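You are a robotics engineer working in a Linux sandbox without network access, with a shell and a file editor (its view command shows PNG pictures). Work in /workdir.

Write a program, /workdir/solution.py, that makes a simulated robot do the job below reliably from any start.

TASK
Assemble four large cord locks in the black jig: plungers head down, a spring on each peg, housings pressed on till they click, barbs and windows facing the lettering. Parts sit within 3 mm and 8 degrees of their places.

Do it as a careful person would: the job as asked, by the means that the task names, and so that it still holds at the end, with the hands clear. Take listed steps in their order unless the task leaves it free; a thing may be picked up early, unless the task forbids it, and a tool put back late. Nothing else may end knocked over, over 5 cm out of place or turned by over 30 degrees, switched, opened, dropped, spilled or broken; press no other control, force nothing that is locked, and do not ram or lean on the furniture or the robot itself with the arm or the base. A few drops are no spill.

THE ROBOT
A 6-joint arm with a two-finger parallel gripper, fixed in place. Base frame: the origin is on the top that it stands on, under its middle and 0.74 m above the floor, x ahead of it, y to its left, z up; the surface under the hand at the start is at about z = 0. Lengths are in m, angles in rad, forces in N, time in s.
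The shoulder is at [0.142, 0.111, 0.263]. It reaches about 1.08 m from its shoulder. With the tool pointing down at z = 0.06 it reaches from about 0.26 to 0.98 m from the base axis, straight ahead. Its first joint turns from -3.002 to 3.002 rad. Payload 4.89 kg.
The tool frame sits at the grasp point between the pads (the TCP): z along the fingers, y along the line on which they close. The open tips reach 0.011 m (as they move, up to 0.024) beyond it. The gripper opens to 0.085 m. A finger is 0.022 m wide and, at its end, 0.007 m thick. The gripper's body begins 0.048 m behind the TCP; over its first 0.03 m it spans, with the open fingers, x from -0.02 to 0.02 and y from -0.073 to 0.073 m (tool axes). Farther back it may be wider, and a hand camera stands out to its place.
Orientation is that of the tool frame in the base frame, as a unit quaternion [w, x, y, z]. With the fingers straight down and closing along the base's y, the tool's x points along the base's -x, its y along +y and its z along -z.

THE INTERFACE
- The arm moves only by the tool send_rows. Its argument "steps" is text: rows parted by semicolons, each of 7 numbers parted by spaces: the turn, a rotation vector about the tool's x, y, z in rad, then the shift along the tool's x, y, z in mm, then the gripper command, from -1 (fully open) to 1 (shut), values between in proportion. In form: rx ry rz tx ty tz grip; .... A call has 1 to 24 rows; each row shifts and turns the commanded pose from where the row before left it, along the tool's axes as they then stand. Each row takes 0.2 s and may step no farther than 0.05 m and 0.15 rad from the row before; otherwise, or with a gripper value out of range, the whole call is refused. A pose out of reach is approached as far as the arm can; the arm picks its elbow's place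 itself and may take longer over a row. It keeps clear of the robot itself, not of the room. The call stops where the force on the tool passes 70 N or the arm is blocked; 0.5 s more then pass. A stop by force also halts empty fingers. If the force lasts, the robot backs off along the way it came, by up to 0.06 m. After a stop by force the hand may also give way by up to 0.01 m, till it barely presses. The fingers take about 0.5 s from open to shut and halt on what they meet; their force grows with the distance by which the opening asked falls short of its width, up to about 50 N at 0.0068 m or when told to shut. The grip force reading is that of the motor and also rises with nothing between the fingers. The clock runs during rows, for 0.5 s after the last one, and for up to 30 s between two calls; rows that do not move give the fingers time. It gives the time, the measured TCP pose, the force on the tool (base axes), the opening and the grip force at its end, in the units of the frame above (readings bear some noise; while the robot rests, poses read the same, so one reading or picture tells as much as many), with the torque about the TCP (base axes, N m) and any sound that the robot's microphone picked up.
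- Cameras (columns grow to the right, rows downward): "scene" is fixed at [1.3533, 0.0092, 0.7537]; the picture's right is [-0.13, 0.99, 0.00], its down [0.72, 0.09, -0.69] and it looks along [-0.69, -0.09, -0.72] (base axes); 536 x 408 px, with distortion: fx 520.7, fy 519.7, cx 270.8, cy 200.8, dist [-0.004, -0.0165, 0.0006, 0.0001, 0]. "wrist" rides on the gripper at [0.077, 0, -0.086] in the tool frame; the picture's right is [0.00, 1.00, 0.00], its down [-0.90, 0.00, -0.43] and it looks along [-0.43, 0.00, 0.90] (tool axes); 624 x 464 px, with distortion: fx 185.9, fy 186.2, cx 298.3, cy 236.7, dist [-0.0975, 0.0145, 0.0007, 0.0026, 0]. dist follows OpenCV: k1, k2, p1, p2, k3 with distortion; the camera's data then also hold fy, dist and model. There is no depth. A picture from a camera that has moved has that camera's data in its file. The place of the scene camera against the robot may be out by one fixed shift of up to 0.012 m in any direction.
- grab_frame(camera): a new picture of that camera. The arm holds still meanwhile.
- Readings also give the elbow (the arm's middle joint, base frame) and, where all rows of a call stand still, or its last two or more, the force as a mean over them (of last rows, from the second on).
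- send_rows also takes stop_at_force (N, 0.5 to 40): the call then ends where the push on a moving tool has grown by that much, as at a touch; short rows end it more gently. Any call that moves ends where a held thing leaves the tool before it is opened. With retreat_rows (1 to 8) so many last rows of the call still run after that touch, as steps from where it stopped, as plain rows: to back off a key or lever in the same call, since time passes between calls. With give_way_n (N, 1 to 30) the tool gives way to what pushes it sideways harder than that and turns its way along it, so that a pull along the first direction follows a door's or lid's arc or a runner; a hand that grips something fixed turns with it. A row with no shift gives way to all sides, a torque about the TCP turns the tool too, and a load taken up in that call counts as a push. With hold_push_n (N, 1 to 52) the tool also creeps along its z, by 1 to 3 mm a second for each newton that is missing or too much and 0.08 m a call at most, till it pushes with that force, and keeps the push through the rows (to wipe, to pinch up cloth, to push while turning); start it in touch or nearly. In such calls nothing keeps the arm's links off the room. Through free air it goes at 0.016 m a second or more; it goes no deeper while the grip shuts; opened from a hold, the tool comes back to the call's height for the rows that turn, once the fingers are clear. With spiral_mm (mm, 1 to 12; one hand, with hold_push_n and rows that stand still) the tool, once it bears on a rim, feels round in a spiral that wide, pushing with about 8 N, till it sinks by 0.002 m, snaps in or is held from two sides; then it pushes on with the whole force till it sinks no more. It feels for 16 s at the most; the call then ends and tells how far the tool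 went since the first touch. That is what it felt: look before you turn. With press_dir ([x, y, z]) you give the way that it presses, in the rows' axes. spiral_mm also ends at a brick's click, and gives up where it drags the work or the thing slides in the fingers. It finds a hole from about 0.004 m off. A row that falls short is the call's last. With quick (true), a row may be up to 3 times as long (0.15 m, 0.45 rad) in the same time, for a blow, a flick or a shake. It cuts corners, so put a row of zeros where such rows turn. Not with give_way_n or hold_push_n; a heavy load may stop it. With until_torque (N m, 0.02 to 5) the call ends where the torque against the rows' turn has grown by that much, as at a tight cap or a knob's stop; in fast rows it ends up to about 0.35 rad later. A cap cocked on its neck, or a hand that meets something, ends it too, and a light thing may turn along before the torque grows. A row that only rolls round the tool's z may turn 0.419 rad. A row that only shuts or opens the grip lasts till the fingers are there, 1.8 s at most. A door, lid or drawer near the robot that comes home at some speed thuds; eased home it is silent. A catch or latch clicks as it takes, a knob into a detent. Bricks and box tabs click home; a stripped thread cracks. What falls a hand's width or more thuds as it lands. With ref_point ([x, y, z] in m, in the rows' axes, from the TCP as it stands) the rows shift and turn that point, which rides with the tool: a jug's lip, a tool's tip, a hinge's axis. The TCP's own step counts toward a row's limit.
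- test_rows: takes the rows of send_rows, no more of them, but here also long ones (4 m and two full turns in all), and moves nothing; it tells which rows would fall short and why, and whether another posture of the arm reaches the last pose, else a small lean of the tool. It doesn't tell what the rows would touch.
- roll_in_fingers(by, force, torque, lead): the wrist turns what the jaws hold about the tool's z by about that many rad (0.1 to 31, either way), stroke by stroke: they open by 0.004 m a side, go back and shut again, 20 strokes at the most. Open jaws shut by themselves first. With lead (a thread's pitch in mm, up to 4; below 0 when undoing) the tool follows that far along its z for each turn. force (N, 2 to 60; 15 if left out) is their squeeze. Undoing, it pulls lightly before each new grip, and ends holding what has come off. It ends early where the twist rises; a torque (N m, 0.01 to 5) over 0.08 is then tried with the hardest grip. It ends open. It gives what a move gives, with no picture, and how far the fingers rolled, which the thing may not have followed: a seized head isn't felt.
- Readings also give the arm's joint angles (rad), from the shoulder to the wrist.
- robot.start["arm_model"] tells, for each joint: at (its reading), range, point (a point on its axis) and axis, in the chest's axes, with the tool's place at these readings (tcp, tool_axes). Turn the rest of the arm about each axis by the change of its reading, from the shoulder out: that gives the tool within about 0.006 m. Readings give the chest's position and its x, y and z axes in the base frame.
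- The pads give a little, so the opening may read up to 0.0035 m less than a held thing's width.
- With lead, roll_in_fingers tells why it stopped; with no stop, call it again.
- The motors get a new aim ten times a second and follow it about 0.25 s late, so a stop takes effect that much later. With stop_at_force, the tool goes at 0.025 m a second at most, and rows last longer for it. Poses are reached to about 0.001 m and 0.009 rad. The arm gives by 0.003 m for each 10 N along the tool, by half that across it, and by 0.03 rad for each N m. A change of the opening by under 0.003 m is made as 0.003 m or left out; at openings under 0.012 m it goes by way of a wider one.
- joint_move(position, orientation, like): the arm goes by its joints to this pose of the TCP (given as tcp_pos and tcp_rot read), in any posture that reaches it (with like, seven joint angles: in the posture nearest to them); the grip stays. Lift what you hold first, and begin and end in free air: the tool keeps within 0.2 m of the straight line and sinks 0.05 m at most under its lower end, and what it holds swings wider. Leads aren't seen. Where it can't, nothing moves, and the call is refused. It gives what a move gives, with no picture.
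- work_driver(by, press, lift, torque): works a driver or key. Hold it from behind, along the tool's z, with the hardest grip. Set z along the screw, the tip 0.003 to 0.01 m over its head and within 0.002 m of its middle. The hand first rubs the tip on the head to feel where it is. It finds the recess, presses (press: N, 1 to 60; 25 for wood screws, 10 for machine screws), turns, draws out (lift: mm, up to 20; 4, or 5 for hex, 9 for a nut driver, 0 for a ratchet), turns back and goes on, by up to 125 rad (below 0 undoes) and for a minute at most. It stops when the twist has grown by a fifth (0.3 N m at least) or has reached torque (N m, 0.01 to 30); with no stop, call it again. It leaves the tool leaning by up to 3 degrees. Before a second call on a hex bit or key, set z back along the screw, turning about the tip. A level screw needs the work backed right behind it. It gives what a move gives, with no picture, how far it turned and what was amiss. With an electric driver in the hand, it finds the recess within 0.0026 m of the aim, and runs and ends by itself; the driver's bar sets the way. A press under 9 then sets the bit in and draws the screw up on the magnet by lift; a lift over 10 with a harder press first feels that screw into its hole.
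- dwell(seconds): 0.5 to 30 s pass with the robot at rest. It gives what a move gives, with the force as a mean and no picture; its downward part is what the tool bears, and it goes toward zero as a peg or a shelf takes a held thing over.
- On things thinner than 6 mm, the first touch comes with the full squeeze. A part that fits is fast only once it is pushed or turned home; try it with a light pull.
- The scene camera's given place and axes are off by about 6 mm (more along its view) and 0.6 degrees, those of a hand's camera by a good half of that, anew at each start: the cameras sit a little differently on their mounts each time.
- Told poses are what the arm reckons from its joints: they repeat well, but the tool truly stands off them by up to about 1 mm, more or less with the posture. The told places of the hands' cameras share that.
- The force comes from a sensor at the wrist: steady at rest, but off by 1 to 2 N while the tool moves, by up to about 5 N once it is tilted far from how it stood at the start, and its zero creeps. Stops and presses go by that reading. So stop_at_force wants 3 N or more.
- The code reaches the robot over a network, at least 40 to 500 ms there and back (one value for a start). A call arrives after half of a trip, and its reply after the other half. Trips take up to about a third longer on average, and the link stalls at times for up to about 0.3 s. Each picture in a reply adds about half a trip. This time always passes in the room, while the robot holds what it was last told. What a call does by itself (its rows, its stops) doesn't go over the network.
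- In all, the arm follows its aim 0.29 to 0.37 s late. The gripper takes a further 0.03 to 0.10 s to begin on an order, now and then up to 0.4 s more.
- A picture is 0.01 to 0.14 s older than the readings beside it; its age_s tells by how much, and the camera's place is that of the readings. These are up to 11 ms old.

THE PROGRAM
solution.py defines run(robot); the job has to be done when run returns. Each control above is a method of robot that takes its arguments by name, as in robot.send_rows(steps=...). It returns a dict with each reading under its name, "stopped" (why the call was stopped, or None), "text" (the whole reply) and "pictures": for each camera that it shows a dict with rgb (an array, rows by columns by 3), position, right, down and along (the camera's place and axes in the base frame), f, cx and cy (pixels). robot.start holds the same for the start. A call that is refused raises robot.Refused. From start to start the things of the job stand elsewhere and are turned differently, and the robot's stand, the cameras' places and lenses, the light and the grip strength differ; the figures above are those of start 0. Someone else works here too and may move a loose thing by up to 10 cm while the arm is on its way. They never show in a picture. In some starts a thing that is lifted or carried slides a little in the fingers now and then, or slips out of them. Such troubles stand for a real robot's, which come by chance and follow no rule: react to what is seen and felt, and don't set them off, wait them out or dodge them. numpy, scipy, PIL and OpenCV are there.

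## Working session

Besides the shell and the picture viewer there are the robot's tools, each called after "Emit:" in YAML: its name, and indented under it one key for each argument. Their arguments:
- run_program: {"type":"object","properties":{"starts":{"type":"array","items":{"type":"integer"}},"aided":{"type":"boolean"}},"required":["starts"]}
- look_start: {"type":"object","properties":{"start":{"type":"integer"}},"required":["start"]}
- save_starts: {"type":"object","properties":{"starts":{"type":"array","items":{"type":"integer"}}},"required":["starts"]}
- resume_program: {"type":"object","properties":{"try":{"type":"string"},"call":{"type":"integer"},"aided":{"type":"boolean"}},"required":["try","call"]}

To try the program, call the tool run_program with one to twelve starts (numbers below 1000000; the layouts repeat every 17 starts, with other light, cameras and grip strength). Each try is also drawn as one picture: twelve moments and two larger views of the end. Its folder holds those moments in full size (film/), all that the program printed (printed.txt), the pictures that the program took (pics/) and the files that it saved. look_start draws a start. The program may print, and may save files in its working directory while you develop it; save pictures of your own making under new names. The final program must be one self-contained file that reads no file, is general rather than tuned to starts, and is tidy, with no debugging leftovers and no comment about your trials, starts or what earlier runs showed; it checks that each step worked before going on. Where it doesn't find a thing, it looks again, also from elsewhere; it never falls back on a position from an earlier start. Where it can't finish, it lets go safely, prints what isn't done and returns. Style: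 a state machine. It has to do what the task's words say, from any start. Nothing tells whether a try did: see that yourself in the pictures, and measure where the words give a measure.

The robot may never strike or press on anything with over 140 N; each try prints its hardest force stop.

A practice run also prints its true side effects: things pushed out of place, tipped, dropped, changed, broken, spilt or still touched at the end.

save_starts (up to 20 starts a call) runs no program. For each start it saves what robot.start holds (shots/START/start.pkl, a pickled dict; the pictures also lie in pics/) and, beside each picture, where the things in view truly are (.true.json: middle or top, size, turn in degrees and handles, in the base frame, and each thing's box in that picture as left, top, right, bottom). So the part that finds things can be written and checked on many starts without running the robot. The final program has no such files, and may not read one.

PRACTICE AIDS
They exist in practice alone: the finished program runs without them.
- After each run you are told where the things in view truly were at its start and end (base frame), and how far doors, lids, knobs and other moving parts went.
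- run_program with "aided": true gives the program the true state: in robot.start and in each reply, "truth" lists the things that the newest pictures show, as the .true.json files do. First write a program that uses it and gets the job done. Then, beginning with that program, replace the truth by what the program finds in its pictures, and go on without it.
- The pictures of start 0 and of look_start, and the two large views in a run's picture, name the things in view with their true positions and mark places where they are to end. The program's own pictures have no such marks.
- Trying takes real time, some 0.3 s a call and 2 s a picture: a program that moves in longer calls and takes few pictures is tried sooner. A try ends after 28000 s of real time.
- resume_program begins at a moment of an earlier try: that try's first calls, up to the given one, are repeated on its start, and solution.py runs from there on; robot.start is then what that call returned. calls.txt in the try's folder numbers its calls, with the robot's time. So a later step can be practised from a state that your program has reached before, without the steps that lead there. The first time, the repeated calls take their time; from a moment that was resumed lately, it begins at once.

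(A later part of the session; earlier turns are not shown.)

```bash
cd /workdir; cat src/c_view.py src/d_shapes.py
```

```text
# ---------------------------------------------------------------- pictures

class Mount:
    """How the hand camera truly sits against its told place, in its own axes."""

    def __init__(self):
        self.offset = np.eye(4)

    def correct(self, step):
        self.offset = self.offset @ frame(turn(step[3:])[:3, :3], step[:3])


class View:
    """One picture with its camera, and the hand if that stands in the picture."""

    def __init__(self, picture, mount=None, opening=None):
        u, _, vt = np.linalg.svd(np.stack([picture["right"], picture["down"], picture["along"]], 1))
        self.told = frame(u @ vt, picture["position"])
        self.mount = mount or Mount()
        self.focal = np.array([picture["f"], picture.get("fy", picture["f"])])
        self.centre = np.array([picture["cx"], picture["cy"]])
        self.dist = np.asarray(picture.get("dist", np.zeros(5)), float)
        self.rgb = np.asarray(picture["rgb"], np.float32)
        self.table = table_colour(self.rgb[:len(self.rgb) * 2 // 3:3, ::3])
        self.tool = self.told @ inverse(CAMERA_IN_TOOL)
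        self.hand = [] if opening is None else hand_boxes(self.tool, opening, margin=1 * MM)
        self._channels = {}

    def channel(self, name):
        """A mix of the colours that is high on one kind of thing and low on the table, in light or shade."""
        if name not in self._channels:
            red, green, blue = np.moveaxis(self.rgb / self.table.astype(np.float32), -1, 0)
            ratio = self.table[2] / self.table[0]
            self._channels[name] = {
                "white": lambda: (blue - red) * ratio / (1 - ratio),
                "black": lambda: 1 + (ratio * blue - red) / (1 - ratio),
                "red": lambda: red - green,
                "wood": lambda: 2 * (green - blue),
                "light": lambda: self.rgb.mean(-1) / self.table[0],
                "speck": lambda: ramp(without_sheen(self.channel("white")), 0.05, 0.4),
                "foreign": lambda: np.hypot((blue - red) / 0.3, (green - 0.6 * red - 0.4 * blue) / 0.06) / (red + 0.1),
            }[name]().astype(np.float32)
        return self._channels[name]

    def hidden(self, points, boxes=()):
        covered = np.zeros(points.shape[:-1], bool)
        for box in (*self.hand, *boxes):
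            covered |= box.hides(self.eye, points)
        return covered

    def look_up(self, channel, points, boxes=()):
        """A channel's values where these points appear; nan for those out of sight or seen at too flat an angle."""
        uv = self.project(points)
        seen = self.framed(uv) & (unit(points - self.eye)[..., 2] < -0.5) & ~self.hidden(points, boxes)
        return np.where(seen, sample(self.channel(channel), uv), np.nan)

    @property
    def pose(self):
        return self.told @ self.mount.offset

    @property
    def eye(self):
        return self.pose[:3, 3]

    def project(self, points):
        """Pixel coordinates of points; those behind the camera land far outside the picture."""
        pose = self.pose
        q = (points - pose[:3, 3]) @ pose[:3, :3]
        depth = np.maximum(q[..., 2], 1e-4)
        x, y = q[..., 0] / depth, q[..., 1] / depth
        r = x * x + y * y
        k1, k2, p1, p2, k3 = self.dist
        gain = 1 + r * (k1 + r * (k2 + r * k3))
        uv = np.stack([x * gain + 2 * p1 * x * y + p2 * (r + 2 * x * x),
                       y * gain + p1 * (r + 2 * y * y) + 2 * p2 * x * y], -1) * self.focal + self.centre
        corner = np.hypot(*self.rgb.shape[:2]) / 2 / self.focal[0]
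        uv[r > 2.0 * corner ** 2] = -1000.0
        return uv

    def rays(self, pixels):
        matrix = np.array([[self.focal[0], 0, self.centre[0]], [0, self.focal[1], self.centre[1]], [0, 0, 1]])
        flat = cv2.undistortPointsIter(np.asarray(pixels, float).reshape(-1, 1, 2), matrix, self.dist,
                                       None, None, (cv2.TERM_CRITERIA_COUNT, 40, 0))[:, 0]
        return unit(np.c_[flat, np.ones(len(flat))] @ self.pose[:3, :3].T)

    def framed(self, uv, margin=3):
        rows, columns = self.rgb.shape[:2]
        return ((uv[..., 0] >= margin) & (uv[..., 0] < columns - margin)
                & (uv[..., 1] >= margin) & (uv[..., 1] < rows - margin))


def sample(image, uv):
    """Bilinear values of an image at pixel coordinates of any shape."""
    flat = uv.reshape(-1, 2).astype(np.float32)
    count = len(flat)
    flat = np.pad(flat, ((0, -count % 1024 + 1024 * (count == 0)), (0, 0))).reshape(-1, 1024, 2)
    values = cv2.remap(image, flat, None, cv2.INTER_LINEAR, borderMode=cv2.BORDER_REPLICATE)
    return values.reshape(-1, *image.shape[2:])[:count].reshape(*uv.shape[:-1], *image.shape[2:])


class Plan:
    """A regular grid of points on a level plane."""

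    def __init__(self, pose, low, high, pitch):
        self.pose, self.low, self.pitch = pose, np.asarray(low, float), pitch
        x, y = np.meshgrid(np.arange(low[0], high[0], pitch), np.arange(low[1], high[1], pitch))
        self.shape = x.shape
        self.points = carry(pose, np.stack([x, y, 0 * x], -1))

    def at(self, height):
        return self.points + EZ * height

    def cells(self, points):
        """Column and row of points."""
        return (carry(inverse(self.pose), points)[..., :2] - self.low) / self.pitch

    def disc(self, radius):
        return cv2.getStructuringElement(cv2.MORPH_ELLIPSE, (2 * round(radius / self.pitch) + 1,) * 2)

    def grown(self, mask, margin):
        return cv2.dilate(mask.astype(np.uint8), self.disc(margin)) > 0

    def footprint(self, points, margin):
        """The cells under the convex hull of the points, and within a margin of it."""
        mask = np.zeros(self.shape, np.uint8)
        cv2.fillConvexPoly(mask, cv2.convexHull(np.rint(self.cells(points)).astype(np.int32)), 1)
        return self.grown(mask, margin)

    def bar_mean(self, image, yaw, length, width, along=0.0, across=0.0):
        """For each cell, the mean of the image over a rectangle laid there."""
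        reach = int(np.hypot(length / 2 + abs(along), width / 2 + abs(across)) / self.pitch) + 2
        x, y = np.meshgrid(*[np.arange(-reach, reach + 1) * self.pitch] * 2)
        angle = yaw - heading(self.pose)
        a = x * np.cos(angle) + y * np.sin(angle) - along
        b = y * np.cos(angle) - x * np.sin(angle) - across
        kernel = (np.clip((length / 2 - np.abs(a)) / self.pitch + 0.5, 0, 1)
                  * np.clip((width / 2 - np.abs(b)) / self.pitch + 0.5, 0, 1))
        return cv2.filter2D(image.astype(np.float32), -1, (kernel / kernel.sum()).astype(np.float32),
                            borderType=cv2.BORDER_CONSTANT)


def ramp(value, low, high):
    return np.clip((value - low) / (high - low), 0, 1)


def without_sheen(white):
    """Takes the broad gleam of the table's varnish out of the white channel."""
    small = np.clip(white[::4, ::4] * 100 + 100, 70, 130).astype(np.uint8)
    sheen = cv2.resize(cv2.medianBlur(small, 25).astype(np.float32), white.shape[::-1])
    return white - (sheen - 100) / 100


def table_colour(colours):
    """The median of those colours that could be the wooden top."""
    colours = colours.reshape(-1, 3)
    red, green, blue = colours.T
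    wooden = (red > 1.15 * green) & (red < 1.9 * green) & (green > 1.1 * blue) & (red > 30)
    return np.median(colours[wooden] if wooden.sum() > 50 else colours, axis=0)


def jig_candidates(view):
    """Poses of black bars of the jig's size that have bare table around them, the likeliest first."""
    plan = Plan(np.eye(4), (-0.2, -1.0), (1.2, 1.0), 4 * MM)
    uv = view.project(plan.at(0.012))
    seen = view.framed(uv)
    colours = sample(cv2.GaussianBlur(view.rgb, (0, 0), 0.7), uv)
    table = table_colour(colours[seen])
    red, _, blue = np.moveaxis(colours / table, -1, 0)
    black = ramp(red, 0.7, 0.45) * ramp(blue / (red + 0.02), 1.0, 1.25) * seen
    wood = ramp(blue / (red + 0.02), 1.35, 1.15) * ramp(red, 0.3, 0.5) * seen
    yaws = np.arange(0, 180, 4) * DEG
    scores = []
    for yaw in yaws:
        sides = [plan.bar_mean(wood, yaw, 0.2, 0.014, across=side) for side in (-0.042, 0.042)]
        ends = [plan.bar_mean(wood, yaw, 0.02, 0.05, along=end) for end in (-0.14, 0.14)]
        scores.append(plan.bar_mean(black, yaw, 0.21, 0.032) * np.sqrt(np.maximum(sides[0] * sides[1], 0))
                      * (0.5 + 0.25 * (ends[0] + ends[1])))
    best, which = np.max(scores, 0), np.argmax(scores, 0)
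    peaks = np.argwhere((best == ndimage.maximum_filter(best, 31)) & (best > 0.15))
    peaks = sorted(map(tuple, peaks), key=lambda cell: -best[cell])[:3]
    return [(best[cell], on_table(*plan.points[cell][:2], yaws[which[cell]])) for cell in peaks]


# ---------------------------------------------------------------- shapes of the things

def lattice(low, high, pitch):
    """Points that fill a box evenly, its faces included."""
    axes = [np.linspace(a, b, int(np.ceil((b - a) / pitch - 1e-6)) + 1) for a, b in zip(low, high)]
    return np.stack(np.meshgrid(*axes, indexing="ij"), -1)


def thinned(points, count):
    return points[np.random.default_rng(0).permutation(len(points))[:count]]


@dataclass
class Grip:
    """A pair of opposite places for the pads, in the part's own axes."""
    axis: np.ndarray
    width: float
    point: tuple


@dataclass
class Mark:
    """A feature that tells the sides of a part apart: points on it, plain points beside it, and where it faces."""
    on: np.ndarray
    beside: np.ndarray
    normal: np.ndarray


class Shape:
    """A solid known by points on its sharp edges, each with the normals of the two faces that meet there."""
    channel = "white"
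    contrast = 0.12

    def __init__(self):
        self.rim = np.zeros((0, 3, 3))

    def add_edge(self, start, end, first, second, spacing):
        count = max(1, round(np.linalg.norm(end - start) / spacing))
        points = start + (np.arange(count) + 0.5)[:, None] / count * (end - start)
        normals = np.broadcast_to([first, second], (count, 2, 3))
        self.rim = np.concatenate([self.rim, np.concatenate([points[:, None], normals], 1)])

    def add_prism(self, corners, low, high, axis, spacing, caps=(True, True)):
        """The edges of a polygon drawn out along an axis; seen against the axis, the solid lies to its left."""
        ahead = np.roll(corners, -1, 0)
        normals = unit(np.cross(ahead - corners, axis))
        for a, b, normal, before in zip(corners, ahead, normals, np.roll(normals, 1, 0)):
            for wanted, level, sign in zip(caps, (low, high), (-1, 1)):
                if wanted:
                    self.add_edge(a + level * axis, b + level * axis, normal, sign * axis, spacing)
            self.add_edge(a + low * axis, a + high * axis, normal, before, spacing)

    def solid(self, points):
        return np.zeros(points.shape[:-1], bool)

    def outline(self, eye):
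        """The edge points where the surface turns away from the eye, and the outward direction across the view."""
        points, first, second = self.rim.transpose(1, 0, 2)
        sight = unit(points - eye)
        a, b = (first * sight).sum(1), (second * sight).sum(1)
        turning = a * b < 0
        points, sight = points[turning], sight[turning]
        outward = unit(np.abs(b[turning, None]) * first[turning] + np.abs(a[turning, None]) * second[turning])
        steps = np.arange(1.0, 30.0, 1.5)[:, None, None] * MM
        visible = ~self.solid(points + 0.4 * MM * outward - steps * sight).any(0)
        return points[visible], outward[visible]


class Part(Shape):
    """A part of a lock. Its origin is its middle, x runs along it, z points up as it is assembled."""
    marks = ()

    def sample_volume(self):
        """Points on its surface (skin), well inside it (core) and just outside it (shell)."""
        grid = lattice(-self.half - 5 * MM, self.half + 5 * MM, 0.5 * MM)
        inside = self.solid(grid)
        depth, height = ndimage.distance_transform_edt(inside) / 2, ndimage.distance_transform_edt(~inside) / 2
        self.skin = thinned(grid[inside & (depth < 0.6)], 900)
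        self.core = thinned(grid[depth >= 1.4], 48)
        self.shell = thinned(grid[(height > 2) & (height < 4)], 64)

    def resting_height(self, axes):
        return -(self.skin @ axes[2]).min()

    def covers(self, eye, points):
        """Which lines of sight through these points meet the part."""
        reach = np.linalg.norm(self.half)
        sight = unit(points - eye)
        nearest = points - (points * sight).sum(-1, keepdims=True) * sight
        return self.solid(nearest + np.arange(-reach, reach, 1.5 * MM)[:, None, None] * sight).any(0)


class Plunger(Part):
    """The head is on -z, the barb on -y."""
    name = "plunger"
    half = np.array([15.8, 3.1, 10.75]) * MM
    HALF_PROFILE = [(0, -10.75), (7.5, -10.5), (13.8, -9.75), (15.3, -8.55), (15.8, -5.75), (15.8, 6.25), (14.6, 9.05),
                    (11.8, 10.75), (4.0, 10.75), (2.9, 9.45), (2.9, 2.55), (1.45, 2.55), (0.75, 13.85)]
    grips = [Grip(EY, 6.5 * MM, (0, 0, 6.75 * MM)), Grip(EX, 31.6 * MM, (0, 0, 2 * MM)), Grip(EZ, 24.6 * MM, (0, 0, 1.55 * MM)),
             Grip(EY, 6.5 * MM, (-9 * MM, 0, 6.75 * MM)), Grip(EY, 6.5 * MM, (9 * MM, 0, 6.75 * MM))]
    flips = [np.eye(4), turn(EZ * np.pi)]

    def __init__(self):
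        super().__init__()
        right = np.array(self.HALF_PROFILE)
        profile = np.r_[right, right[:0:-1] * (-1, 1)]
        angles = -np.arange(12) * np.pi / 6
        holes = [(x, 3.75) + 4.05 * np.c_[np.cos(angles), np.sin(angles)] for x in (-9, 9)]
        for loop in (profile, *holes):
            self.add_prism(np.insert(loop, 1, 0, 1) * MM, -3.0 * MM, 3.0 * MM, -EY, 1.3 * MM)
        x, _, z = self.rim[:, 0].T
        self.rim = self.rim[(np.abs(x) > 2 * MM) | (z < 0)]
        self.face = np.zeros((300, 340), np.uint8)
        cv2.fillPoly(self.face, [np.round((loop + (17, 15)) * 10).astype(np.int32) for loop in (profile, *holes)], 1)
        self.sample_volume()

    def solid(self, points):
        column = np.clip(points[..., 0] / MM * 10 + 170, 0, 339).astype(int)
        row = np.clip(points[..., 2] / MM * 10 + 150, 0, 299).astype(int)
        peg = (np.abs(points[..., 0]) < 2 * MM) & (points[..., 2] > 2.55 * MM)
        return (self.face[row, column] > 0) & (np.abs(points[..., 1]) < np.where(peg, 1.0 * MM, 3.0 * MM))


class Housing(Part):
    """A pebble with its mouth on -z and its window on -y."""
    name = "housing"
    half = np.array([21.5, 7.0, 14.0]) * MM
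    SQUARENESS = (2.6, 3.2)
    HOLES, HOLE_RADIUS = (-9 * MM, 9 * MM), 4.4 * MM
    grips = [Grip(EY, 13.7 * MM, (0, 0, 0)), Grip(EX, 43.2 * MM, (0, 0, 0)), Grip(EZ, 27.8 * MM, (0, 0, 0))]
    flips = [np.eye(4), turn(EZ * np.pi), turn(EX * np.pi), turn(EY * np.pi)]

    def __init__(self):
        super().__init__()
        for angle in np.arange(16) * np.pi / 8:
            radial = np.array([np.cos(angle), 0, np.sin(angle)])
            for x in self.HOLES:
                for side in (1, -1):
                    point = self.on_face(*(EX * x + self.HOLE_RADIUS * radial)[::2], side)
                    self.rim = np.concatenate([self.rim, [[point, side * EY, -radial]]])
        self.sample_volume()

    def on_face(self, x, z, side):
        p, q = self.SQUARENESS
        radius = (np.abs(x / self.half[0]) ** p + np.abs(z / self.half[2]) ** p) ** (1 / p)
        return np.stack(np.broadcast_arrays(x, side * self.half[1] * (1 - radius ** q) ** (1 / q), z), -1)

    def solid(self, points):
        p, q = self.SQUARENESS
        x, y, z = np.moveaxis(np.abs(points / self.half).astype(np.float32), -1, 0)
        bored = np.hypot(np.abs(points[..., 0]) - self.HOLES[1], points[..., 2]) < self.HOLE_RADIUS
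        return ((x ** p + z ** p) ** (q / p) + y ** q < 1) & ~bored

    def support(self, directions):
        """The points of the pebble that lie farthest in these directions."""
        p, q = (n / (n - 1) for n in self.SQUARENESS)
        x, y, z = np.moveaxis(np.abs(directions * self.half) + 1e-12, -1, 0)
        flat = (x ** p + z ** p) ** (1 / p)
        whole = (flat ** q + y ** q) ** (1 / q)
        scale = (flat / whole) ** (q - 1)
        point = np.stack([scale * (x / flat) ** (p - 1), (y / whole) ** (q - 1), scale * (z / flat) ** (p - 1)], -1)
        return point * self.half * np.sign(directions)

    def outline(self, eye):
        across = unit(np.cross(eye, np.eye(3)[np.argmin(np.abs(eye))]))
        angles = np.arange(192)[:, None] * np.pi / 96
        outward = np.cos(angles) * across + np.sin(angles) * unit(np.cross(eye, across))
        for _ in range(3):
            points = self.support(outward)
            sight = unit(points - eye)
            outward = unit(outward - (outward * sight).sum(1, keepdims=True) * sight)
        run = np.cumsum(np.linalg.norm(points - np.roll(points, 1, 0), axis=1))
        even = np.unique(np.searchsorted(run, np.linspace(0, run[-1], 72, endpoint=False)))
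        rim, face, wall = self.rim.transpose(1, 0, 2)
        sight = unit(rim - eye)
        a, b = (face * sight).sum(1), (wall * sight).sum(1)
        near = (a < -0.35) & (b > 0.05)
        into_hole = unit(b[near, None] * face[near] - a[near, None] * wall[near])
        return np.r_[points[even], rim[near]], np.r_[outward[even], into_hole]


class Spring(Part):
    name = "spring"
    half = np.array([2.2, 2.2, 9.0]) * MM
    grips = [Grip(EY, 4.3 * MM, (0, 0, 5 * MM))]
    flips = [np.eye(4), turn(EY * np.pi)]

    def __init__(self):
        super().__init__()
        angles = np.arange(20) * np.pi / 10
        self.add_prism(np.c_[np.cos(angles), np.sin(angles), 0 * angles] * self.half[0], -self.half[2], self.half[2], EZ, 1 * MM)
        self.sample_volume()

    def solid(self, points):
        return (np.hypot(points[..., 0], points[..., 1]) < self.half[0]) & (np.abs(points[..., 2]) < self.half[2])


class Block(Shape):
    """A long box on the table, origin under its middle, with smaller boxes (low and high corner) on it."""

    def __init__(self, name, channel, tone, size, extras=()):
        super().__init__()
        self.name, self.channel, self.tone, self.contrast = name, channel, tone, (tone[1] - tone[0]) / 2
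        self.size = np.array(size) * MM
        corners = np.array([(1, 1, 0), (-1, 1, 0), (-1, -1, 0), (1, -1, 0)]) * self.size / 2
        self.add_prism(corners, 0.0, self.size[2], EZ, 2.5 * MM, caps=(False, True))
        self.spans = [(corners[2], corners[0] + EZ * self.size[2]), *np.array(extras) * MM]
        grids = [lattice(low, high, 2 * MM) for low, high in self.spans]
        self.skin = np.concatenate([face.reshape(-1, 3) for grid in grids
                                    for face in (grid[:, :, -1], grid[[0, -1]], grid[:, [0, -1]])])


class WoodenRack(Block):
    """Its shaded sides look like the table, so the outline is that of its top."""

    def __init__(self, name, size, extras=()):
        super().__init__(name, "wood", (0.1, 0.35), size, extras)
        self.rim = self.rim[self.rim[:, 2, 2] > 0.5]

    def outline(self, eye):
        points, side, _ = self.rim.transpose(1, 0, 2)
        outward = unit(np.cross(points - eye, np.cross(side, EZ)))
        return points, outward * np.sign((outward * side).sum(1, keepdims=True))


@dataclass(eq=False)
class Thing:
    shape: Shape
    pose: np.ndarray
    agreement: float = 0.0

    @property
    def place(self):
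        return self.pose[:3, 3]

    def points(self):
        return carry(self.pose, self.shape.skin)

    def boxes(self):
        return [Box(self.pose, low, high) for low, high in self.shape.spans]


SLOTS = np.array([-78, -26, 26, 78]) * MM
PINS = np.array([-57, -19, 19, 57]) * MM

PLUNGER, SPRING, HOUSING = Plunger(), Spring(), Housing()
JIG = Block("jig", "black", (0.6, 0.9), (211.6, 38.4, 22), [((-128, -12, 0), (128, 12, 5))])
SPRING_RACK = Block("spring rack", "red", (0.2, 0.6), (150, 30, 14))
PLUNGER_RACK = WoodenRack("plunger rack", (184, 30, 14))
HOUSING_RACK = WoodenRack("housing rack", (210, 30, 10), [((x - 15, -3, 10), (x + 15, 3, 21)) for x in SLOTS / MM])
```

```bash
cd /workdir; cat src/e_fit.py src/f_scene.py
```

```text
# ---------------------------------------------------------------- fitting shapes to pictures

@dataclass
class Edges:
    """Outline points of a shape in one view, with how far outward the picture has each edge."""
    points: np.ndarray
    outward: np.ndarray
    offset: np.ndarray
    pixel: np.ndarray
    weight: np.ndarray


def find_edges(view, shape, pose, reach, boxes=()):
    """Searches across the shape's outline, so far to either side, for the step in the picture."""
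    points, outward = shape.outline(carry(inverse(pose), view.eye))
    points, outward = carry(pose, points), outward @ pose[:3, :3].T
    uv = view.project(points)
    keep = view.framed(uv, 5) & ~view.hidden(points + 0.5 * MM * outward, boxes)
    points, outward, uv = points[keep], outward[keep], uv[keep]
    if not keep.any():
        return Edges(points, outward, *np.zeros((3, 0)))
    sight = unit(points - view.eye)
    along = unit(view.project(points + 0.2 * MM * np.cross(sight, outward)) - uv)
    stride = view.project(points + 0.2 * MM * outward) - uv
    stride -= (stride * along).sum(1, keepdims=True) * along
    pixel = 0.2 * MM / np.linalg.norm(stride, axis=1)
    span = np.maximum(reach / pixel, 1.5)
    count = int(2 * min(span.max(), 30)) + 7
    steps = np.arange(-count, count + 1) * 0.5
    line = uv[:, None] + steps[:, None] * unit(stride)[:, None]
    profile = sum(sample(view.channel(shape.channel), line + side * along[:, None]) for side in (-0.8, 0, 0.8)) / 3
    drop = -ndimage.gaussian_filter1d(profile, 1.6, axis=1, order=1, mode="nearest") * 6
    peak = (drop >= np.roll(drop, 1, 1)) & (drop >= np.roll(drop, -1, 1)) & (np.abs(steps) <= span[:, None] + 0.5)
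    peak[:, [0, -1]] = False
    merit = np.where(peak, np.sqrt(np.maximum(drop, 0)) * np.exp(-0.5 * (steps / span[:, None]) ** 2), 0)
    best, rows = np.clip(merit.argmax(1), 1, 2 * count - 1), np.arange(len(points))
    left, top, right = (drop[rows, best + k] for k in (-1, 0, 1))
    place = steps[best] + 0.5 * np.clip(0.5 * (right - left) / np.maximum(2 * top - left - right, 1e-6), -1, 1)
    weight = ramp(top, 0.5 * shape.contrast, 2 * shape.contrast) * (merit.max(1) > 0)
    return Edges(points, outward, place * pixel, pixel, weight)


def edge_equations(edges, pivot, slack):
    """Weighted rows of a least-squares problem for a nudge about the pivot."""
    noise = np.hypot(0.5 * edges.pixel, 0.15 * MM)
    weight = np.sqrt(edges.weight / (1 + (edges.offset / np.maximum(slack, 1.2 * noise)) ** 2) ** 1.5) / noise
    rows = np.c_[edges.outward, np.cross(edges.points - pivot, edges.outward)]
    return rows * weight[:, None], edges.offset * weight


def agreement(found):
    """The share of outline points that have an edge where the shape puts them."""
    hits = np.concatenate([np.minimum(2 * e.weight, 1) * np.exp(-0.5 * (e.offset / np.hypot(0.7 * e.pixel, 0.3 * MM)) ** 2)
                           for e in found])
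    return float(hits.sum() / (len(hits) + 3))


def fit_pose(shape, pose, views, spread, reaches=(3, 2, 1.5, 1, 1, 1), boxes=(), anchor=None, axes=np.eye(3)):
    """Moves a shape onto its edges. It may stray from the anchor by about the spread: three shifts, three turns."""
    anchor = pose if anchor is None else anchor
    prior = np.kron(np.eye(2), axes.T) / np.asarray(spread)[:, None]
    for reach in np.array(reaches) * MM:
        found = [find_edges(view, shape, pose, reach, boxes) for view in views]
        rows, values = zip(*(edge_equations(edges, pose[:3, 3], reach / 2.5) for edges in found))
        step = np.linalg.lstsq(np.vstack([*rows, 3 * prior]), np.concatenate([*values, 3 * prior @ gap(pose, anchor)]),
                               rcond=None)[0]
        pose = nudge(pose, step)
    return Thing(shape, pose, agreement([find_edges(view, shape, pose, 1.5 * MM, boxes) for view in views]))


def spread_of(sideways, upward, leaning, turning):
    return np.array([sideways * MM, sideways * MM, upward * MM, leaning * DEG, leaning * DEG, turning * DEG])


def calibrate(mount, things, views, reaches):
    """Fits the camera's place on the hand together with the poses of things, given as [shape, pose, spread]."""
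    anchors = [pose for _, pose, _ in things]
    size = 6 * len(things) + 6
    for reach in np.array(reaches) * MM:
        stiffness = 1 / np.r_[[4 * MM] * 3, [0.4 * DEG] * 3]
        matrix = [np.c_[np.zeros((6, size - 6)), np.diag(stiffness)]]
        values = [stiffness * gap(mount.offset, np.eye(4))]
        for index, (shape, pose, spread) in enumerate(things):
            matrix.append(np.zeros((6, size)))
            matrix[-1][:, 6 * index:6 * index + 6] = np.diag(3 / spread)
            values.append(3 / spread * gap(pose, anchors[index]))
            for view in views:
                edges = find_edges(view, shape, pose, reach)
                rows, offsets = edge_equations(edges, pose[:3, 3], reach / 2.5)
                matrix.append(np.zeros((len(rows), size)))
                matrix[-1][:, 6 * index:6 * index + 6] = rows
                matrix[-1][:, -6:] = -edge_equations(edges, view.eye, reach / 2.5)[0] @ np.kron(np.eye(2), view.pose[:3, :3])
                values.append(offsets)
        step = np.linalg.lstsq(np.vstack(matrix), np.concatenate(values), rcond=None)[0]
        for index, thing in enumerate(things):
            thing[1] = nudge(thing[1], step[6 * index:6 * index + 6])
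        mount.correct(step[-6:])


# ---------------------------------------------------------------- finding things on the table

def mosaic(views, channel, points, boxes=()):
    """The least and the mean value that the views have for these points; nan where none sees them."""
    values = np.array([np.full(points.shape[:-1], np.nan)] + [view.look_up(channel, points, boxes) for view in views])
    count = np.isfinite(values).sum(0)
    return np.fmin.reduce(values), np.nansum(values, 0) / np.where(count, count, np.nan)


def find_bars(block, plan, views, yaws, count=1):
    """The places on the plan that a long block's colour fills best, each with how well."""
    image = ramp(np.nan_to_num(mosaic(views, block.channel, plan.at(block.size[2] - 2 * MM))[1]), *block.tone)
    if block.channel == "wood":
        image *= ramp(np.nan_to_num(mosaic(views, "white", plan.at(block.size[2]))[1]), 0.5, 0.3)
        image *= ramp(np.nan_to_num(mosaic(views, "wood", plan.at(block.size[2]))[1]), 1.2, 0.9)
    length, width = block.size[:2]
    scores = []
    for yaw in yaws:
        inner = plan.bar_mean(image, yaw, length, width)
        sides = (plan.bar_mean(image, yaw, length, width + 0.024) * (width + 0.024) - inner * width) / 0.024
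        ends = (plan.bar_mean(image, yaw, length + 0.06, width) * (length + 0.06) - inner * length) / 0.06
        scores.append(inner - 0.7 * sides - 0.3 * ends)
    best, which = np.max(scores, 0), np.argmax(scores, 0)
    found = []
    for _ in range(count):
        cell = np.unravel_index(best.argmax(), best.shape)
        pose = on_table(*plan.points[cell][:2], yaws[which[cell]])
        found.append((best[cell], pose))
        best[Box(pose, (-length, -width, -1), (length, width, 1)).distance(plan.points) < 0] = 0
    return found


def fit_block(block, pose, views, boxes=()):
    return fit_pose(block, pose, views, spread_of(10, 0.1, 0.05, 5), (6, 4, 3, 2, 1.5, 1.5), boxes)


def measure_wooden_rack(pose, views, boxes):
    """The two wooden racks differ in length."""
    pose = fit_block(PLUNGER_RACK, pose, views, boxes).pose
    strips = lattice((-0.14, -0.01, 0.011), (0.14, 0.01, 0.011), 1 * MM)[:, [0, -1], 0]
    wood = np.nan_to_num(mosaic(views, "wood", carry(pose, strips))[1]).max(1)
    runs, _ = ndimage.label(ndimage.median_filter(wood, 9) > 0.55 * np.median(wood[60:-60]))
    along = strips[runs == np.bincount(runs[60:-60]).argmax(), 0, 0]
    block = HOUSING_RACK if np.ptp(along) > 0.197 else PLUNGER_RACK
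    return fit_block(block, pose @ shift(along.mean()), views, boxes)


def find_racks(plan, views, boxes):
    yaws = np.arange(0, 180, 3) * DEG
    red = [fit_block(SPRING_RACK, pose, views, boxes) for score, pose in find_bars(SPRING_RACK, plan, views, yaws) if score > 0.4]
    return red + [measure_wooden_rack(pose, views, boxes)
                  for score, pose in find_bars(PLUNGER_RACK, plan, views, yaws, count=2) if score > 0.2]


def covered_table(plan, views):
    """The cells where no view shows bare table."""
    foreign = np.nan_to_num(mosaic(views, "foreign", plan.at(0))[0], nan=2.0)
    return cv2.medianBlur(foreign.astype(np.float32), 3) > 0.9


def broad(mask, plan, radius):
    """Those patches of a mask that a disc fits into, small gaps aside."""
    mask = cv2.morphologyEx(mask.astype(np.uint8), cv2.MORPH_CLOSE, plan.disc(4 * MM))
    return cv2.morphologyEx(mask, cv2.MORPH_OPEN, plan.disc(radius)) > 0


def find_leaflet(plan, views, near):
    """The leaning board, as a box: it rises from that edge of a broad pale patch that lies nearest to a point."""
    pale = broad(np.nan_to_num(mosaic(views, "white", plan.at(0))[0]) > 0.35, plan, 12 * MM)
    feet = []
    for contour in cv2.findContours(pale.astype(np.uint8), cv2.RETR_EXTERNAL, cv2.CHAIN_APPROX_NONE)[0]:
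        if cv2.contourArea(contour) * plan.pitch ** 2 > 0.015:
            rim = plan.points[contour[:, 0, 1], contour[:, 0, 0]]
            for yaw in np.arange(0, 360, 1) * DEG:
                pose = on_table(*near[:2], yaw)
                x, y, _ = carry(inverse(pose), rim).T
                foot = np.percentile(x, 5)
                on_foot = np.abs(x - foot) < 4 * MM
                if foot > 0.03 and np.median(x) - foot < 0.25:
                    feet.append((np.sum(on_foot) * np.exp(-foot / 0.2), pose @ shift(np.median(x[on_foot])), y[on_foot]))
    if not feet:
        return None
    _, pose, along = max(feet, key=lambda foot: foot[0])
    spare = 0.015 + max(0.42 - np.ptp(along), 0)
    return Box(pose @ turn(-EY * 61 * DEG), (0, along.min() - spare, -0.1), (0.31, along.max() + spare, 0))


def orientations(shape):
    """Ways that a part can stand or lie on a level top, and ways that it can lean on something."""
    yaws = np.arange(0, 360, 12) * DEG
    level = [turn(EZ * yaw) for yaw in yaws[:15]] + [turn(EZ * yaw) @ turn(EX * np.pi / 2) for yaw in yaws]
    spins = np.arange(0, 360 if shape is PLUNGER else 180, 22.5) * DEG
    leaning = [turn(EZ * yaw) @ turn(EX * (90 - lean) * DEG) @ turn(EY * spin)
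               for lean, count in ((20, 8), (40, 12), (60, 16), (78, 18))
               for yaw in np.arange(count) * 2 * np.pi / count for spin in spins]
    return np.array(level)[:, :3, :3], np.array(leaning)[:, :3, :3]


class WhitePatch:
    """The space around a white speck, with how white the views see each place in it."""
    PITCH = 1.5 * MM

    def __init__(self, centre, ground, views, boxes, others):
        self.centre, self.ground, self.boxes, self.others = centre, ground, boxes, others
        self.views = sorted((view for view in views if np.isfinite(view.look_up("speck", centre[None], boxes)[0])),
                            key=lambda view: np.linalg.norm(view.eye - centre))[:6]
        self.low = np.r_[centre[:2] - 48 * MM, ground - 6 * MM]
        self.grid = lattice(self.low, self.low + np.array([96, 96, 57]) * MM, self.PITCH)
        least, mean = mosaic(self.views, "speck", self.grid, boxes)
        self.white = np.nan_to_num((least + mean) / 2, nan=0.25).astype(np.float32)
        for other in others:
            self.white[other.shape.solid(carry(inverse(other.pose), self.grid))] = 0.25
        self.white[self.grid[..., 2] < ground] = 0.25

    def guesses(self, shape, turns, count):
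        """The poses in which the shape is white inside and not outside, the best few that differ."""
        column = self.white[:, :, 4:].max(2)
        near = np.linalg.norm(self.grid[:, :, 0, :2] - self.centre[:2], axis=-1) < 20 * MM
        cells = thinned(np.argwhere(near & (column > 0.5 * column[near].max())), 200)
        strides = np.array(self.white.strides) // self.white.itemsize
        flat, bases = self.white.ravel(), cells @ strides[:2]
        rated = []
        for axes in turns:
            height = self.ground + shape.resting_height(axes)
            core, shell = (np.rint((points @ axes.T + EZ * (height - self.low[2])) / self.PITCH).astype(int) @ strides
                           for points in (shape.core, shape.shell))
            score = flat[bases[:, None] + core].mean(1) - flat[bases[:, None] + shell].mean(1)
            rated.append((score.max(), frame(axes, np.r_[self.grid[(*cells[score.argmax()], 0)][:2], height])))
        chosen = []
        for _, pose in sorted(rated, key=lambda entry: -entry[0])[:12 * count]:
            if all(np.linalg.norm(gap(pose @ flip, other)[3:]) > 25 * DEG for other in chosen for flip in shape.flips):
                chosen.append(pose)
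        return chosen[:count]

    def overlap(self, thing):
        """How well the part's silhouettes and the white in the pictures cover each other."""
        both = either = 0.0
        to_part = inverse(thing.pose)
        for view in self.views[:4]:
            sight = unit(thing.place - view.eye)
            across = unit(np.cross(sight, EX))
            reach = np.linalg.norm(thing.shape.half) + 6 * MM
            window = lattice((-reach,) * 2, (reach,) * 2, reach / 18).reshape(-1, 2)
            points = thing.place + window[np.hypot(*window.T) < reach] @ [across, np.cross(sight, across)]
            white = view.look_up("speck", points)
            inside = thing.shape.covers(carry(to_part, view.eye), carry(to_part, points))
            usable = np.isfinite(white) & ~view.hidden(points, self.boxes)
            usable &= inside | ~view.hidden(points + 0.1 * unit(points - view.eye), self.boxes[:2])
            for other in self.others:
                if np.linalg.norm(other.place - thing.place) < 0.06:
                    back = inverse(other.pose)
                    usable &= inside | ~other.shape.covers(carry(back, view.eye), carry(back, points))
            both += (white * inside)[usable].sum()
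            either += np.maximum(white, inside)[usable].sum()
        return both / (either + 1)

    def best_part(self, shapes):
        """The part and pose that explain the patch best, with a merit between 0 and 1."""
        best = (0.0, None)
        for leaning in (False, True):
            if best[0] > 0.72 or not self.views:
                break
            spread = spread_of(4, 2, 25, 25) if leaning else spread_of(4, 0.5, 1, 15)
            for shape in shapes:
                for pose in self.guesses(shape, orientations(shape)[leaning], 4 if leaning else 2):
                    thing = fit_pose(shape, pose, self.views, spread, boxes=self.boxes)
                    merit = np.sqrt(thing.agreement * self.overlap(thing)) - 0.04 * leaning
                    DEBUG.append((merit, thing, leaning))
                    best = max(best, (merit, thing), key=lambda entry: entry[0])
        return best


DEBUG = []


def find_parts(plan, views, blocks, allowed, shapes=(PLUNGER, HOUSING)):
    """The loose parts on those cells of the plan that are allowed, with their merits."""
    boxes = [box for block in blocks for box in block.boxes()]
    levels = plan.points + EZ * np.array([7, 13, 20])[:, None, None, None] * MM
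    white = np.nan_to_num(mosaic(views, "speck", levels, boxes)[0]).max(0) * allowed
    white = cv2.GaussianBlur(white.astype(np.float32), (0, 0), 3.5 * MM / plan.pitch)
    found = []
    for _ in range(30):
        cell = np.unravel_index(white.argmax(), white.shape)
        if white[cell] < 0.15:
            break
        centre = plan.points[cell] + EZ * 0.012
        merit, thing = WhitePatch(centre, 0.0, views, boxes, [part for _, part in found]).best_part(shapes)
        print('   peak', centre / MM, '%.2f' % white[cell], thing and thing.shape.name, '%.2f' % merit) if VERBOSE else 0
        white[np.linalg.norm(plan.points - plan.points[cell], axis=-1) < 14 * MM] = 0
        if merit > 0.35:
            found.append((merit, thing))
            white[plan.footprint(thing.points(), 9 * MM)] = 0
    return found


VERBOSE = False
```

```bash
cd /workdir; cat dev/lib.py dev/t_scene.py dev/xh.py dev/e12.py; ls runs shots
```

```text
import glob,pickle,json,sys,time
for f in sorted(glob.glob('/workdir/src/*.py')): exec(compile(open(f).read(),f,'exec'))
def loadpic(f):
    d=json.load(open(f[:-4]+'.json')); d={k:(np.array(v) if isinstance(v,list) else v) for k,v in d.items()}
    d['rgb']=cv2.imread(f)[:,:,::-1].copy(); return d
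def tile(ims,cols,out='/tmp/m.png'):
    ims=[np.clip(i,0,255).astype(np.uint8) for i in ims]; ims=[i if i.ndim==3 else np.dstack([i]*3) for i in ims]
    h=max(i.shape[0] for i in ims);w=max(i.shape[1] for i in ims)
    ims=[cv2.copyMakeBorder(i,0,h-i.shape[0],0,w-i.shape[1],0) for i in ims]
    while len(ims)%cols: ims.append(ims[0]*0)
    cv2.imwrite(out,np.vstack([np.hstack(ims[i:i+cols]) for i in range(0,len(ims),cols)])[:,:,::-1])
np.set_printoptions(precision=2,suppress=True,linewidth=160)
def he0():
    m=Mount(); x=np.load('/workdir/dev/he0.npy'); m.correct(np.r_[x[3:],x[:3]]); return m
def pv(f,m,op=0.085): return View(pickle.load(open(f,'rb'))['pictures']['wrist'],m,op)
def overlay(view,items,size=300,pad=8,boxes=(),center=None,gamma=1):
    E=[find_edges(view,s,p,0.0015,boxes) for s,p in items]
    uv=np.vstack([view.project(e.points) for e in E]) if center is None else view.project(center)
    if len(uv)==0: return np.zeros((size,size,3),np.uint8)
    lo=np.clip(uv.min(0)-pad,0,None);hi=np.minimum(uv.max(0)+pad,view.rgb.shape[1::-1]);sc=size/max((hi-lo).max(),1)
    M=np.array([[sc,0,-lo[0]*sc],[0,sc,-lo[1]*sc]])
    im=cv2.warpAffine((255*(view.rgb/255)**gamma).astype(np.uint8),M,tuple(np.maximum(((hi-lo)*sc).astype(int),1).tolist()),flags=cv2.INTER_CUBIC)
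    for e in E:
        for p,q,w in zip(view.project(e.points),view.project(e.points+e.offset[:,None]*e.outward),e.weight):
            a=tuple(((p-lo)*sc).round().astype(int).tolist());b=tuple(((q-lo)*sc).round().astype(int).tolist())
            if w>.2: cv2.line(im,a,b,(255,0,255),1)
            cv2.circle(im,a,1,(0,255,0) if w>.2 else (255,0,0),-1)
    return im
def show(p): return '[%s | %s]'%(' '.join('%.2f'%v for v in p[:3,3]/MM),' '.join('%.1f'%v for v in Rotation.from_matrix(p[:3,:3]).as_euler('ZYX',degrees=True)))
STARTS=(0,1,3,6,9,11,13,14,15)
def dataset(s):
    d=pickle.load(open(f'/workdir/runs/008_start{s}/data.pkl','rb')); m=Mount()
    return d,m,{x['name']:View(x['pic'],m,0.085) for x in d['shots']}
def shots(run):
    return {x['name']:x for x in pickle.load(open(glob.glob(f'/workdir/runs/{run}*/data.pkl')[0],'rb'))}
def crop(x,c=(298,290),r=70,sc=4):
    im=x['pic']['rgb'] if isinstance(x,dict) else x
    im=np.asarray(im)[max(c[1]-r,0):c[1]+r,max(c[0]-r,0):c[0]+r]
    return cv2.resize(im,None,fx=sc,fy=sc,interpolation=cv2.INTER_CUBIC)
def drawbox(im,view,box,sc=1,col=(0,255,0),off=(0,0)):
    import itertools
    C=np.array(list(itertools.product((-1,1),repeat=3)))
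    for a in C:
        for b in C:
            if np.abs(a-b).sum()==2 and tuple(a)<tuple(b):
                uv=view.project(carry(box.pose,np.linspace(a,b,12)*box.half)); uv=uv[uv[:,0]>-900]
                if len(uv)>1: cv2.polylines(im,[(((uv-off)+.5)*sc).astype(np.int32)],False,col,1)
def truthparts(d):
    out=[]
    for t in d['truth']:
        if t['name']=='large lock plunger' and t['tilt']==0: out.append((PLUNGER,on_table(*t['centre'][:2],t['yaw']*DEG,.01075)))
        if t['name']=='large lock housing' and t['tilt']==90 and t['centre'][2]<.0075: out.append((HOUSING,on_table(*t['centre'][:2],t['yaw']*DEG,.007)@turn(EX*np.pi/2)))
    return out
def calibrated(s):
    import os
    d,m,V=dataset(s); f=f'/workdir/dev/cal{s}.pkl'
    if os.path.exists(f): m.offset,jig=pickle.load(open(f,'rb')); return d,m,V,jig
    cv=[V[k] for k in ('c0','c1','c2','c3','c4','c5')]
    plan=Plan(d['jig'],(-.17,-.08),(.17,.08),2*MM)
    sc,p=find_block(JIG,plan,cv[:3],heading(d['jig'])+np.arange(-8,9,2)*DEG)
    things=[[JIG,p,spread_of(10,.2,.05,5)]]
    calibrate(m,things,cv+[V['s1'],V['s2']],(8,6,4,3,2,1.5,1.5,1,1))
    things+=[[sh,p,spread_of(3,.2,1,5)] for sh,p in truthparts(d)]
    calibrate(m,things,list(V.values()),(3,2,1.5,1,1,1))
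    pickle.dump((m.offset,things[0][1]),open(f,'wb')); return d,m,V,things[0][1]
exec(open('/workdir/dev/lib.py').read())
VERBOSE=len(sys.argv)>2
IM=[]
for s in map(int,sys.argv[1].split(',')):
    d,m,V,jig=calibrated(s); t0=time.time()
    vs=[V[k] for k in V if k[0]=='s' or k in('c0','c2')]
    J=Thing(JIG,jig); plan=Plan(jig,(-.42,-.33),(.42,.33),3*MM)
    racks=find_racks(plan,vs,J.boxes()); t1=time.time()
    L=find_leaflet(plan,vs,J.place)
    cov=covered_table(plan,vs)
    known=np.any([plan.footprint(b.points(),5*MM) for b in [J]+racks],0)
    bulky=broad(cov&~known,plan,24*MM)
    allowed=~plan.footprint(J.points(),2*MM)&~plan.grown(bulky,12*MM)
    IM.append(np.dstack([cov*120+known*100,bulky*200,allowed*60])[::-1])
    found=find_parts(plan,vs,[J]+racks,allowed); t2=time.time()
    print('start',s,'%.1f %.1f s'%(t1-t0,t2-t1),'leaflet',L.half,show(L.pose@shift(-L.half[0],0,L.half[2])),[(t['centre'],t['yaw']) for t in d['truth'] if t['name']=='leaflet'])
    for r in racks:
        t=[t for t in d['truth'] if t['name']==r.shape.name][0]
        print('  ',r.shape.name,(r.place-t['centre'])[:2]/MM,'%.1f %.2f'%((heading(r.pose)/DEG-t['yaw']+90)%180-90,r.agreement),end=';')
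    print()
    T=[t for t in d['truth'] if t['name'] in('large lock plunger','large lock housing')]
    for me,th in found:
        t=min(T,key=lambda t:np.linalg.norm(th.place-t['centre'])); c=carry(th.pose,[0,0,.0016 if th.shape is PLUNGER else 0])
        tilt=np.degrees(np.arccos(th.pose[2,2]))
        ok=th.shape.name in t['name'] and np.linalg.norm(c-t['centre'])<.0025 and min(abs(tilt-t['tilt']),abs(180-tilt-t['tilt']) if th.shape is HOUSING else 99)<7
        if not ok or me<.6 or t['tilt'] not in (0,90): print('   ','ok ' if ok else 'BAD',th.shape.name,'%.2f %.2f'%(me,th.agreement),(c-t['centre'])/MM,'tilt %.0f'%tilt,t['tilt'],t['name'][11:],t['centre'])
    print('    found',len(found),'merits',np.array([f[0] for f in found]))
tile(IM,3)

import pickle
np.set_printoptions(precision=2,suppress=True,linewidth=160)
class X:
    def __init__(s,robot):
        s.robot=robot; s.arm=Arm(robot); s.out=[]
    def rep(s,tag):
        r=s.arm.reading
        print(tag,'p',np.array(r['tcp_pos'])/MM,'F',r['contact_force'],'M',r['moment'],'w %.1f'%(r['gripper_width']/MM),'g',r['grasp_force'],(r['stopped'] or '')[:45], ' '.join(l for l in r['text'].split('\n') if 'sound' in l.lower() or 'click' in l.lower() or 'spiral' in l.lower()))
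    def shot(s,name):
        r=s.robot.grab_frame(camera='wrist')
        s.out.append(dict(name=name,pic=r['pictures']['wrist'],read={k:v for k,v in s.arm.reading.items() if k not in('truth','pictures','text')},truth=r.get('truth')))
        return r.get('truth')
    def save(s): pickle.dump(s.out,open('data.pkl','wb'))
    def precise(s,goal,back=4*MM,tol=0.25*MM):
        arm=s.arm; corr=np.zeros(6)
        for k in range(4):
            arm.move(nudge(goal,corr+np.r_[0,0,back,0,0,0]),nudge(goal,corr),rest=2)
            e=gap(arm.pose,goal)
            if np.linalg.norm(e[:2])<tol: break
            corr[:2]+=e[:2]
        print('  precise',k,e[:3]/MM,e[3:]/DEG)
        return corr
    def down(s,dist,force=4,step=2*MM,**kw):
        arm=s.arm; n=int(np.ceil(dist/step))
        return arm.follow([shift(0,0,-dist*(i+1)/n)@arm.aim for i in range(n)],stop_at_force=force,**kw)
    def up(s,d): return s.arm.move(shift(0,0,d)@s.arm.aim)
    def truth(s,name,near,T):
        c=[t for t in T or [] if name in t['name'] and np.linalg.norm(np.subtract(t['centre'][:2],near[:2]))<0.03]
        for t in c: print('   truth',t['name'],t['centre'],t['yaw'],t['tilt'],t['foot_top_z'])
JIG0=on_table(.7512,-.1440,179.9*DEG)
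def slot(i): return JIG0@shift((-78+52*i)*MM,0,0)
def patch(robot):
    if 'arm_model' not in robot.start: print('no arm model'); robot.start['arm_model']={'point':[[0.0611,0,0]]}
def look(x,target,name,dist=.06,yaws=(90,-90),tilt=25):
    for y in yaws:
        p=tool_pose(target,y*DEG,tilt*DEG)@shift(0,0,-dist)
        x.arm.move(shift(0,0,.04)@x.arm.aim,shift(0,0,.04)@p,p); x.shot(name+str(y))
STD=('t','tcp_pos','tcp_rot','contact_force','moment','gripper_width','grasp_force','joint angles','elbow','chest position','chest axes',"joints allow a turn about the tool's z of")
def extra(r): return [l for l in r['text'].split('\n') if l.split(':')[0] not in STD], [k for k in r if k not in STD+('text','stopped','pictures','truth')]
def run(robot):
    x=X(robot); arm=x.arm; arm.opening=0
    rng=np.random.default_rng(0)
    def raw(poses,**k):
        arm.reading=robot.send_rows(steps=arm._rows(poses),**k); arm.aim=poses[-1]
    for c in ([.83,-.144,.10],[.6,-.2,.10]):
        base=tool_pose(c,0); arm.move(base); arm.move(base)
        for mode in ('down','side','dither','ring','ring2'):
            E=[];D=[]
            for k in range(7):
                g=shift(*rng.uniform(-2,2,2)*MM,0)@base
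                o=lambda a,b,c: shift(a*MM,b*MM,c*MM)@g
                if mode=='down': P=[o(0,0,5),o(0,0,5),o(0,0,2.5),g,g]
                if mode=='side': P=[o(0,5,5),o(0,5,5),o(0,2.5,5),o(0,0,5),o(0,0,5),o(0,0,2.5),g,g]
                if mode=='dither': P=[o(0,3,6),o(0,3,6),o(0,-2,5),o(0,-2,5),o(0,1.2,4),o(0,1.2,4),o(0,0,2),o(0,0,2),g,g]
                if mode=='ring': P=[o(0,0,30),o(0,0,30),o(0,0,20),o(0,0,10),o(0,0,5),g,g]
                if mode=='ring2': P=[o(0,0,5),o(0,0,5),o(0,0,2.5)]+[g]*10
                raw(P); E.append(gap(g,arm.pose)[:3]/MM)
                raw([o(0,0,-1),o(0,0,-2),o(0,0,-3)],stop_at_force=4); D.append(gap(o(0,0,-3),arm.pose)[:3]/MM)
            print(mode,'mean',np.mean(E,0),'sd',np.std(E,0),' after descent',np.mean(D,0),np.std(D,0),'change sd',np.std(np.subtract(D,E),0))
runs:
002_start1
003_start0
004_start0
005_start0
006_start0
007_start0
008_start0
008_start1
008_start11
008_start13
008_start14
008_start15
008_start3
008_start6
008_start9
009_start0
010_start0
011_start0
012_start0
013_start0
014_start0
015_start0
016_start0
017_start0
017_start20

shots:
0
1
10
11
12
13
14
15
16
2
3
4
5
6
7
8
9
```

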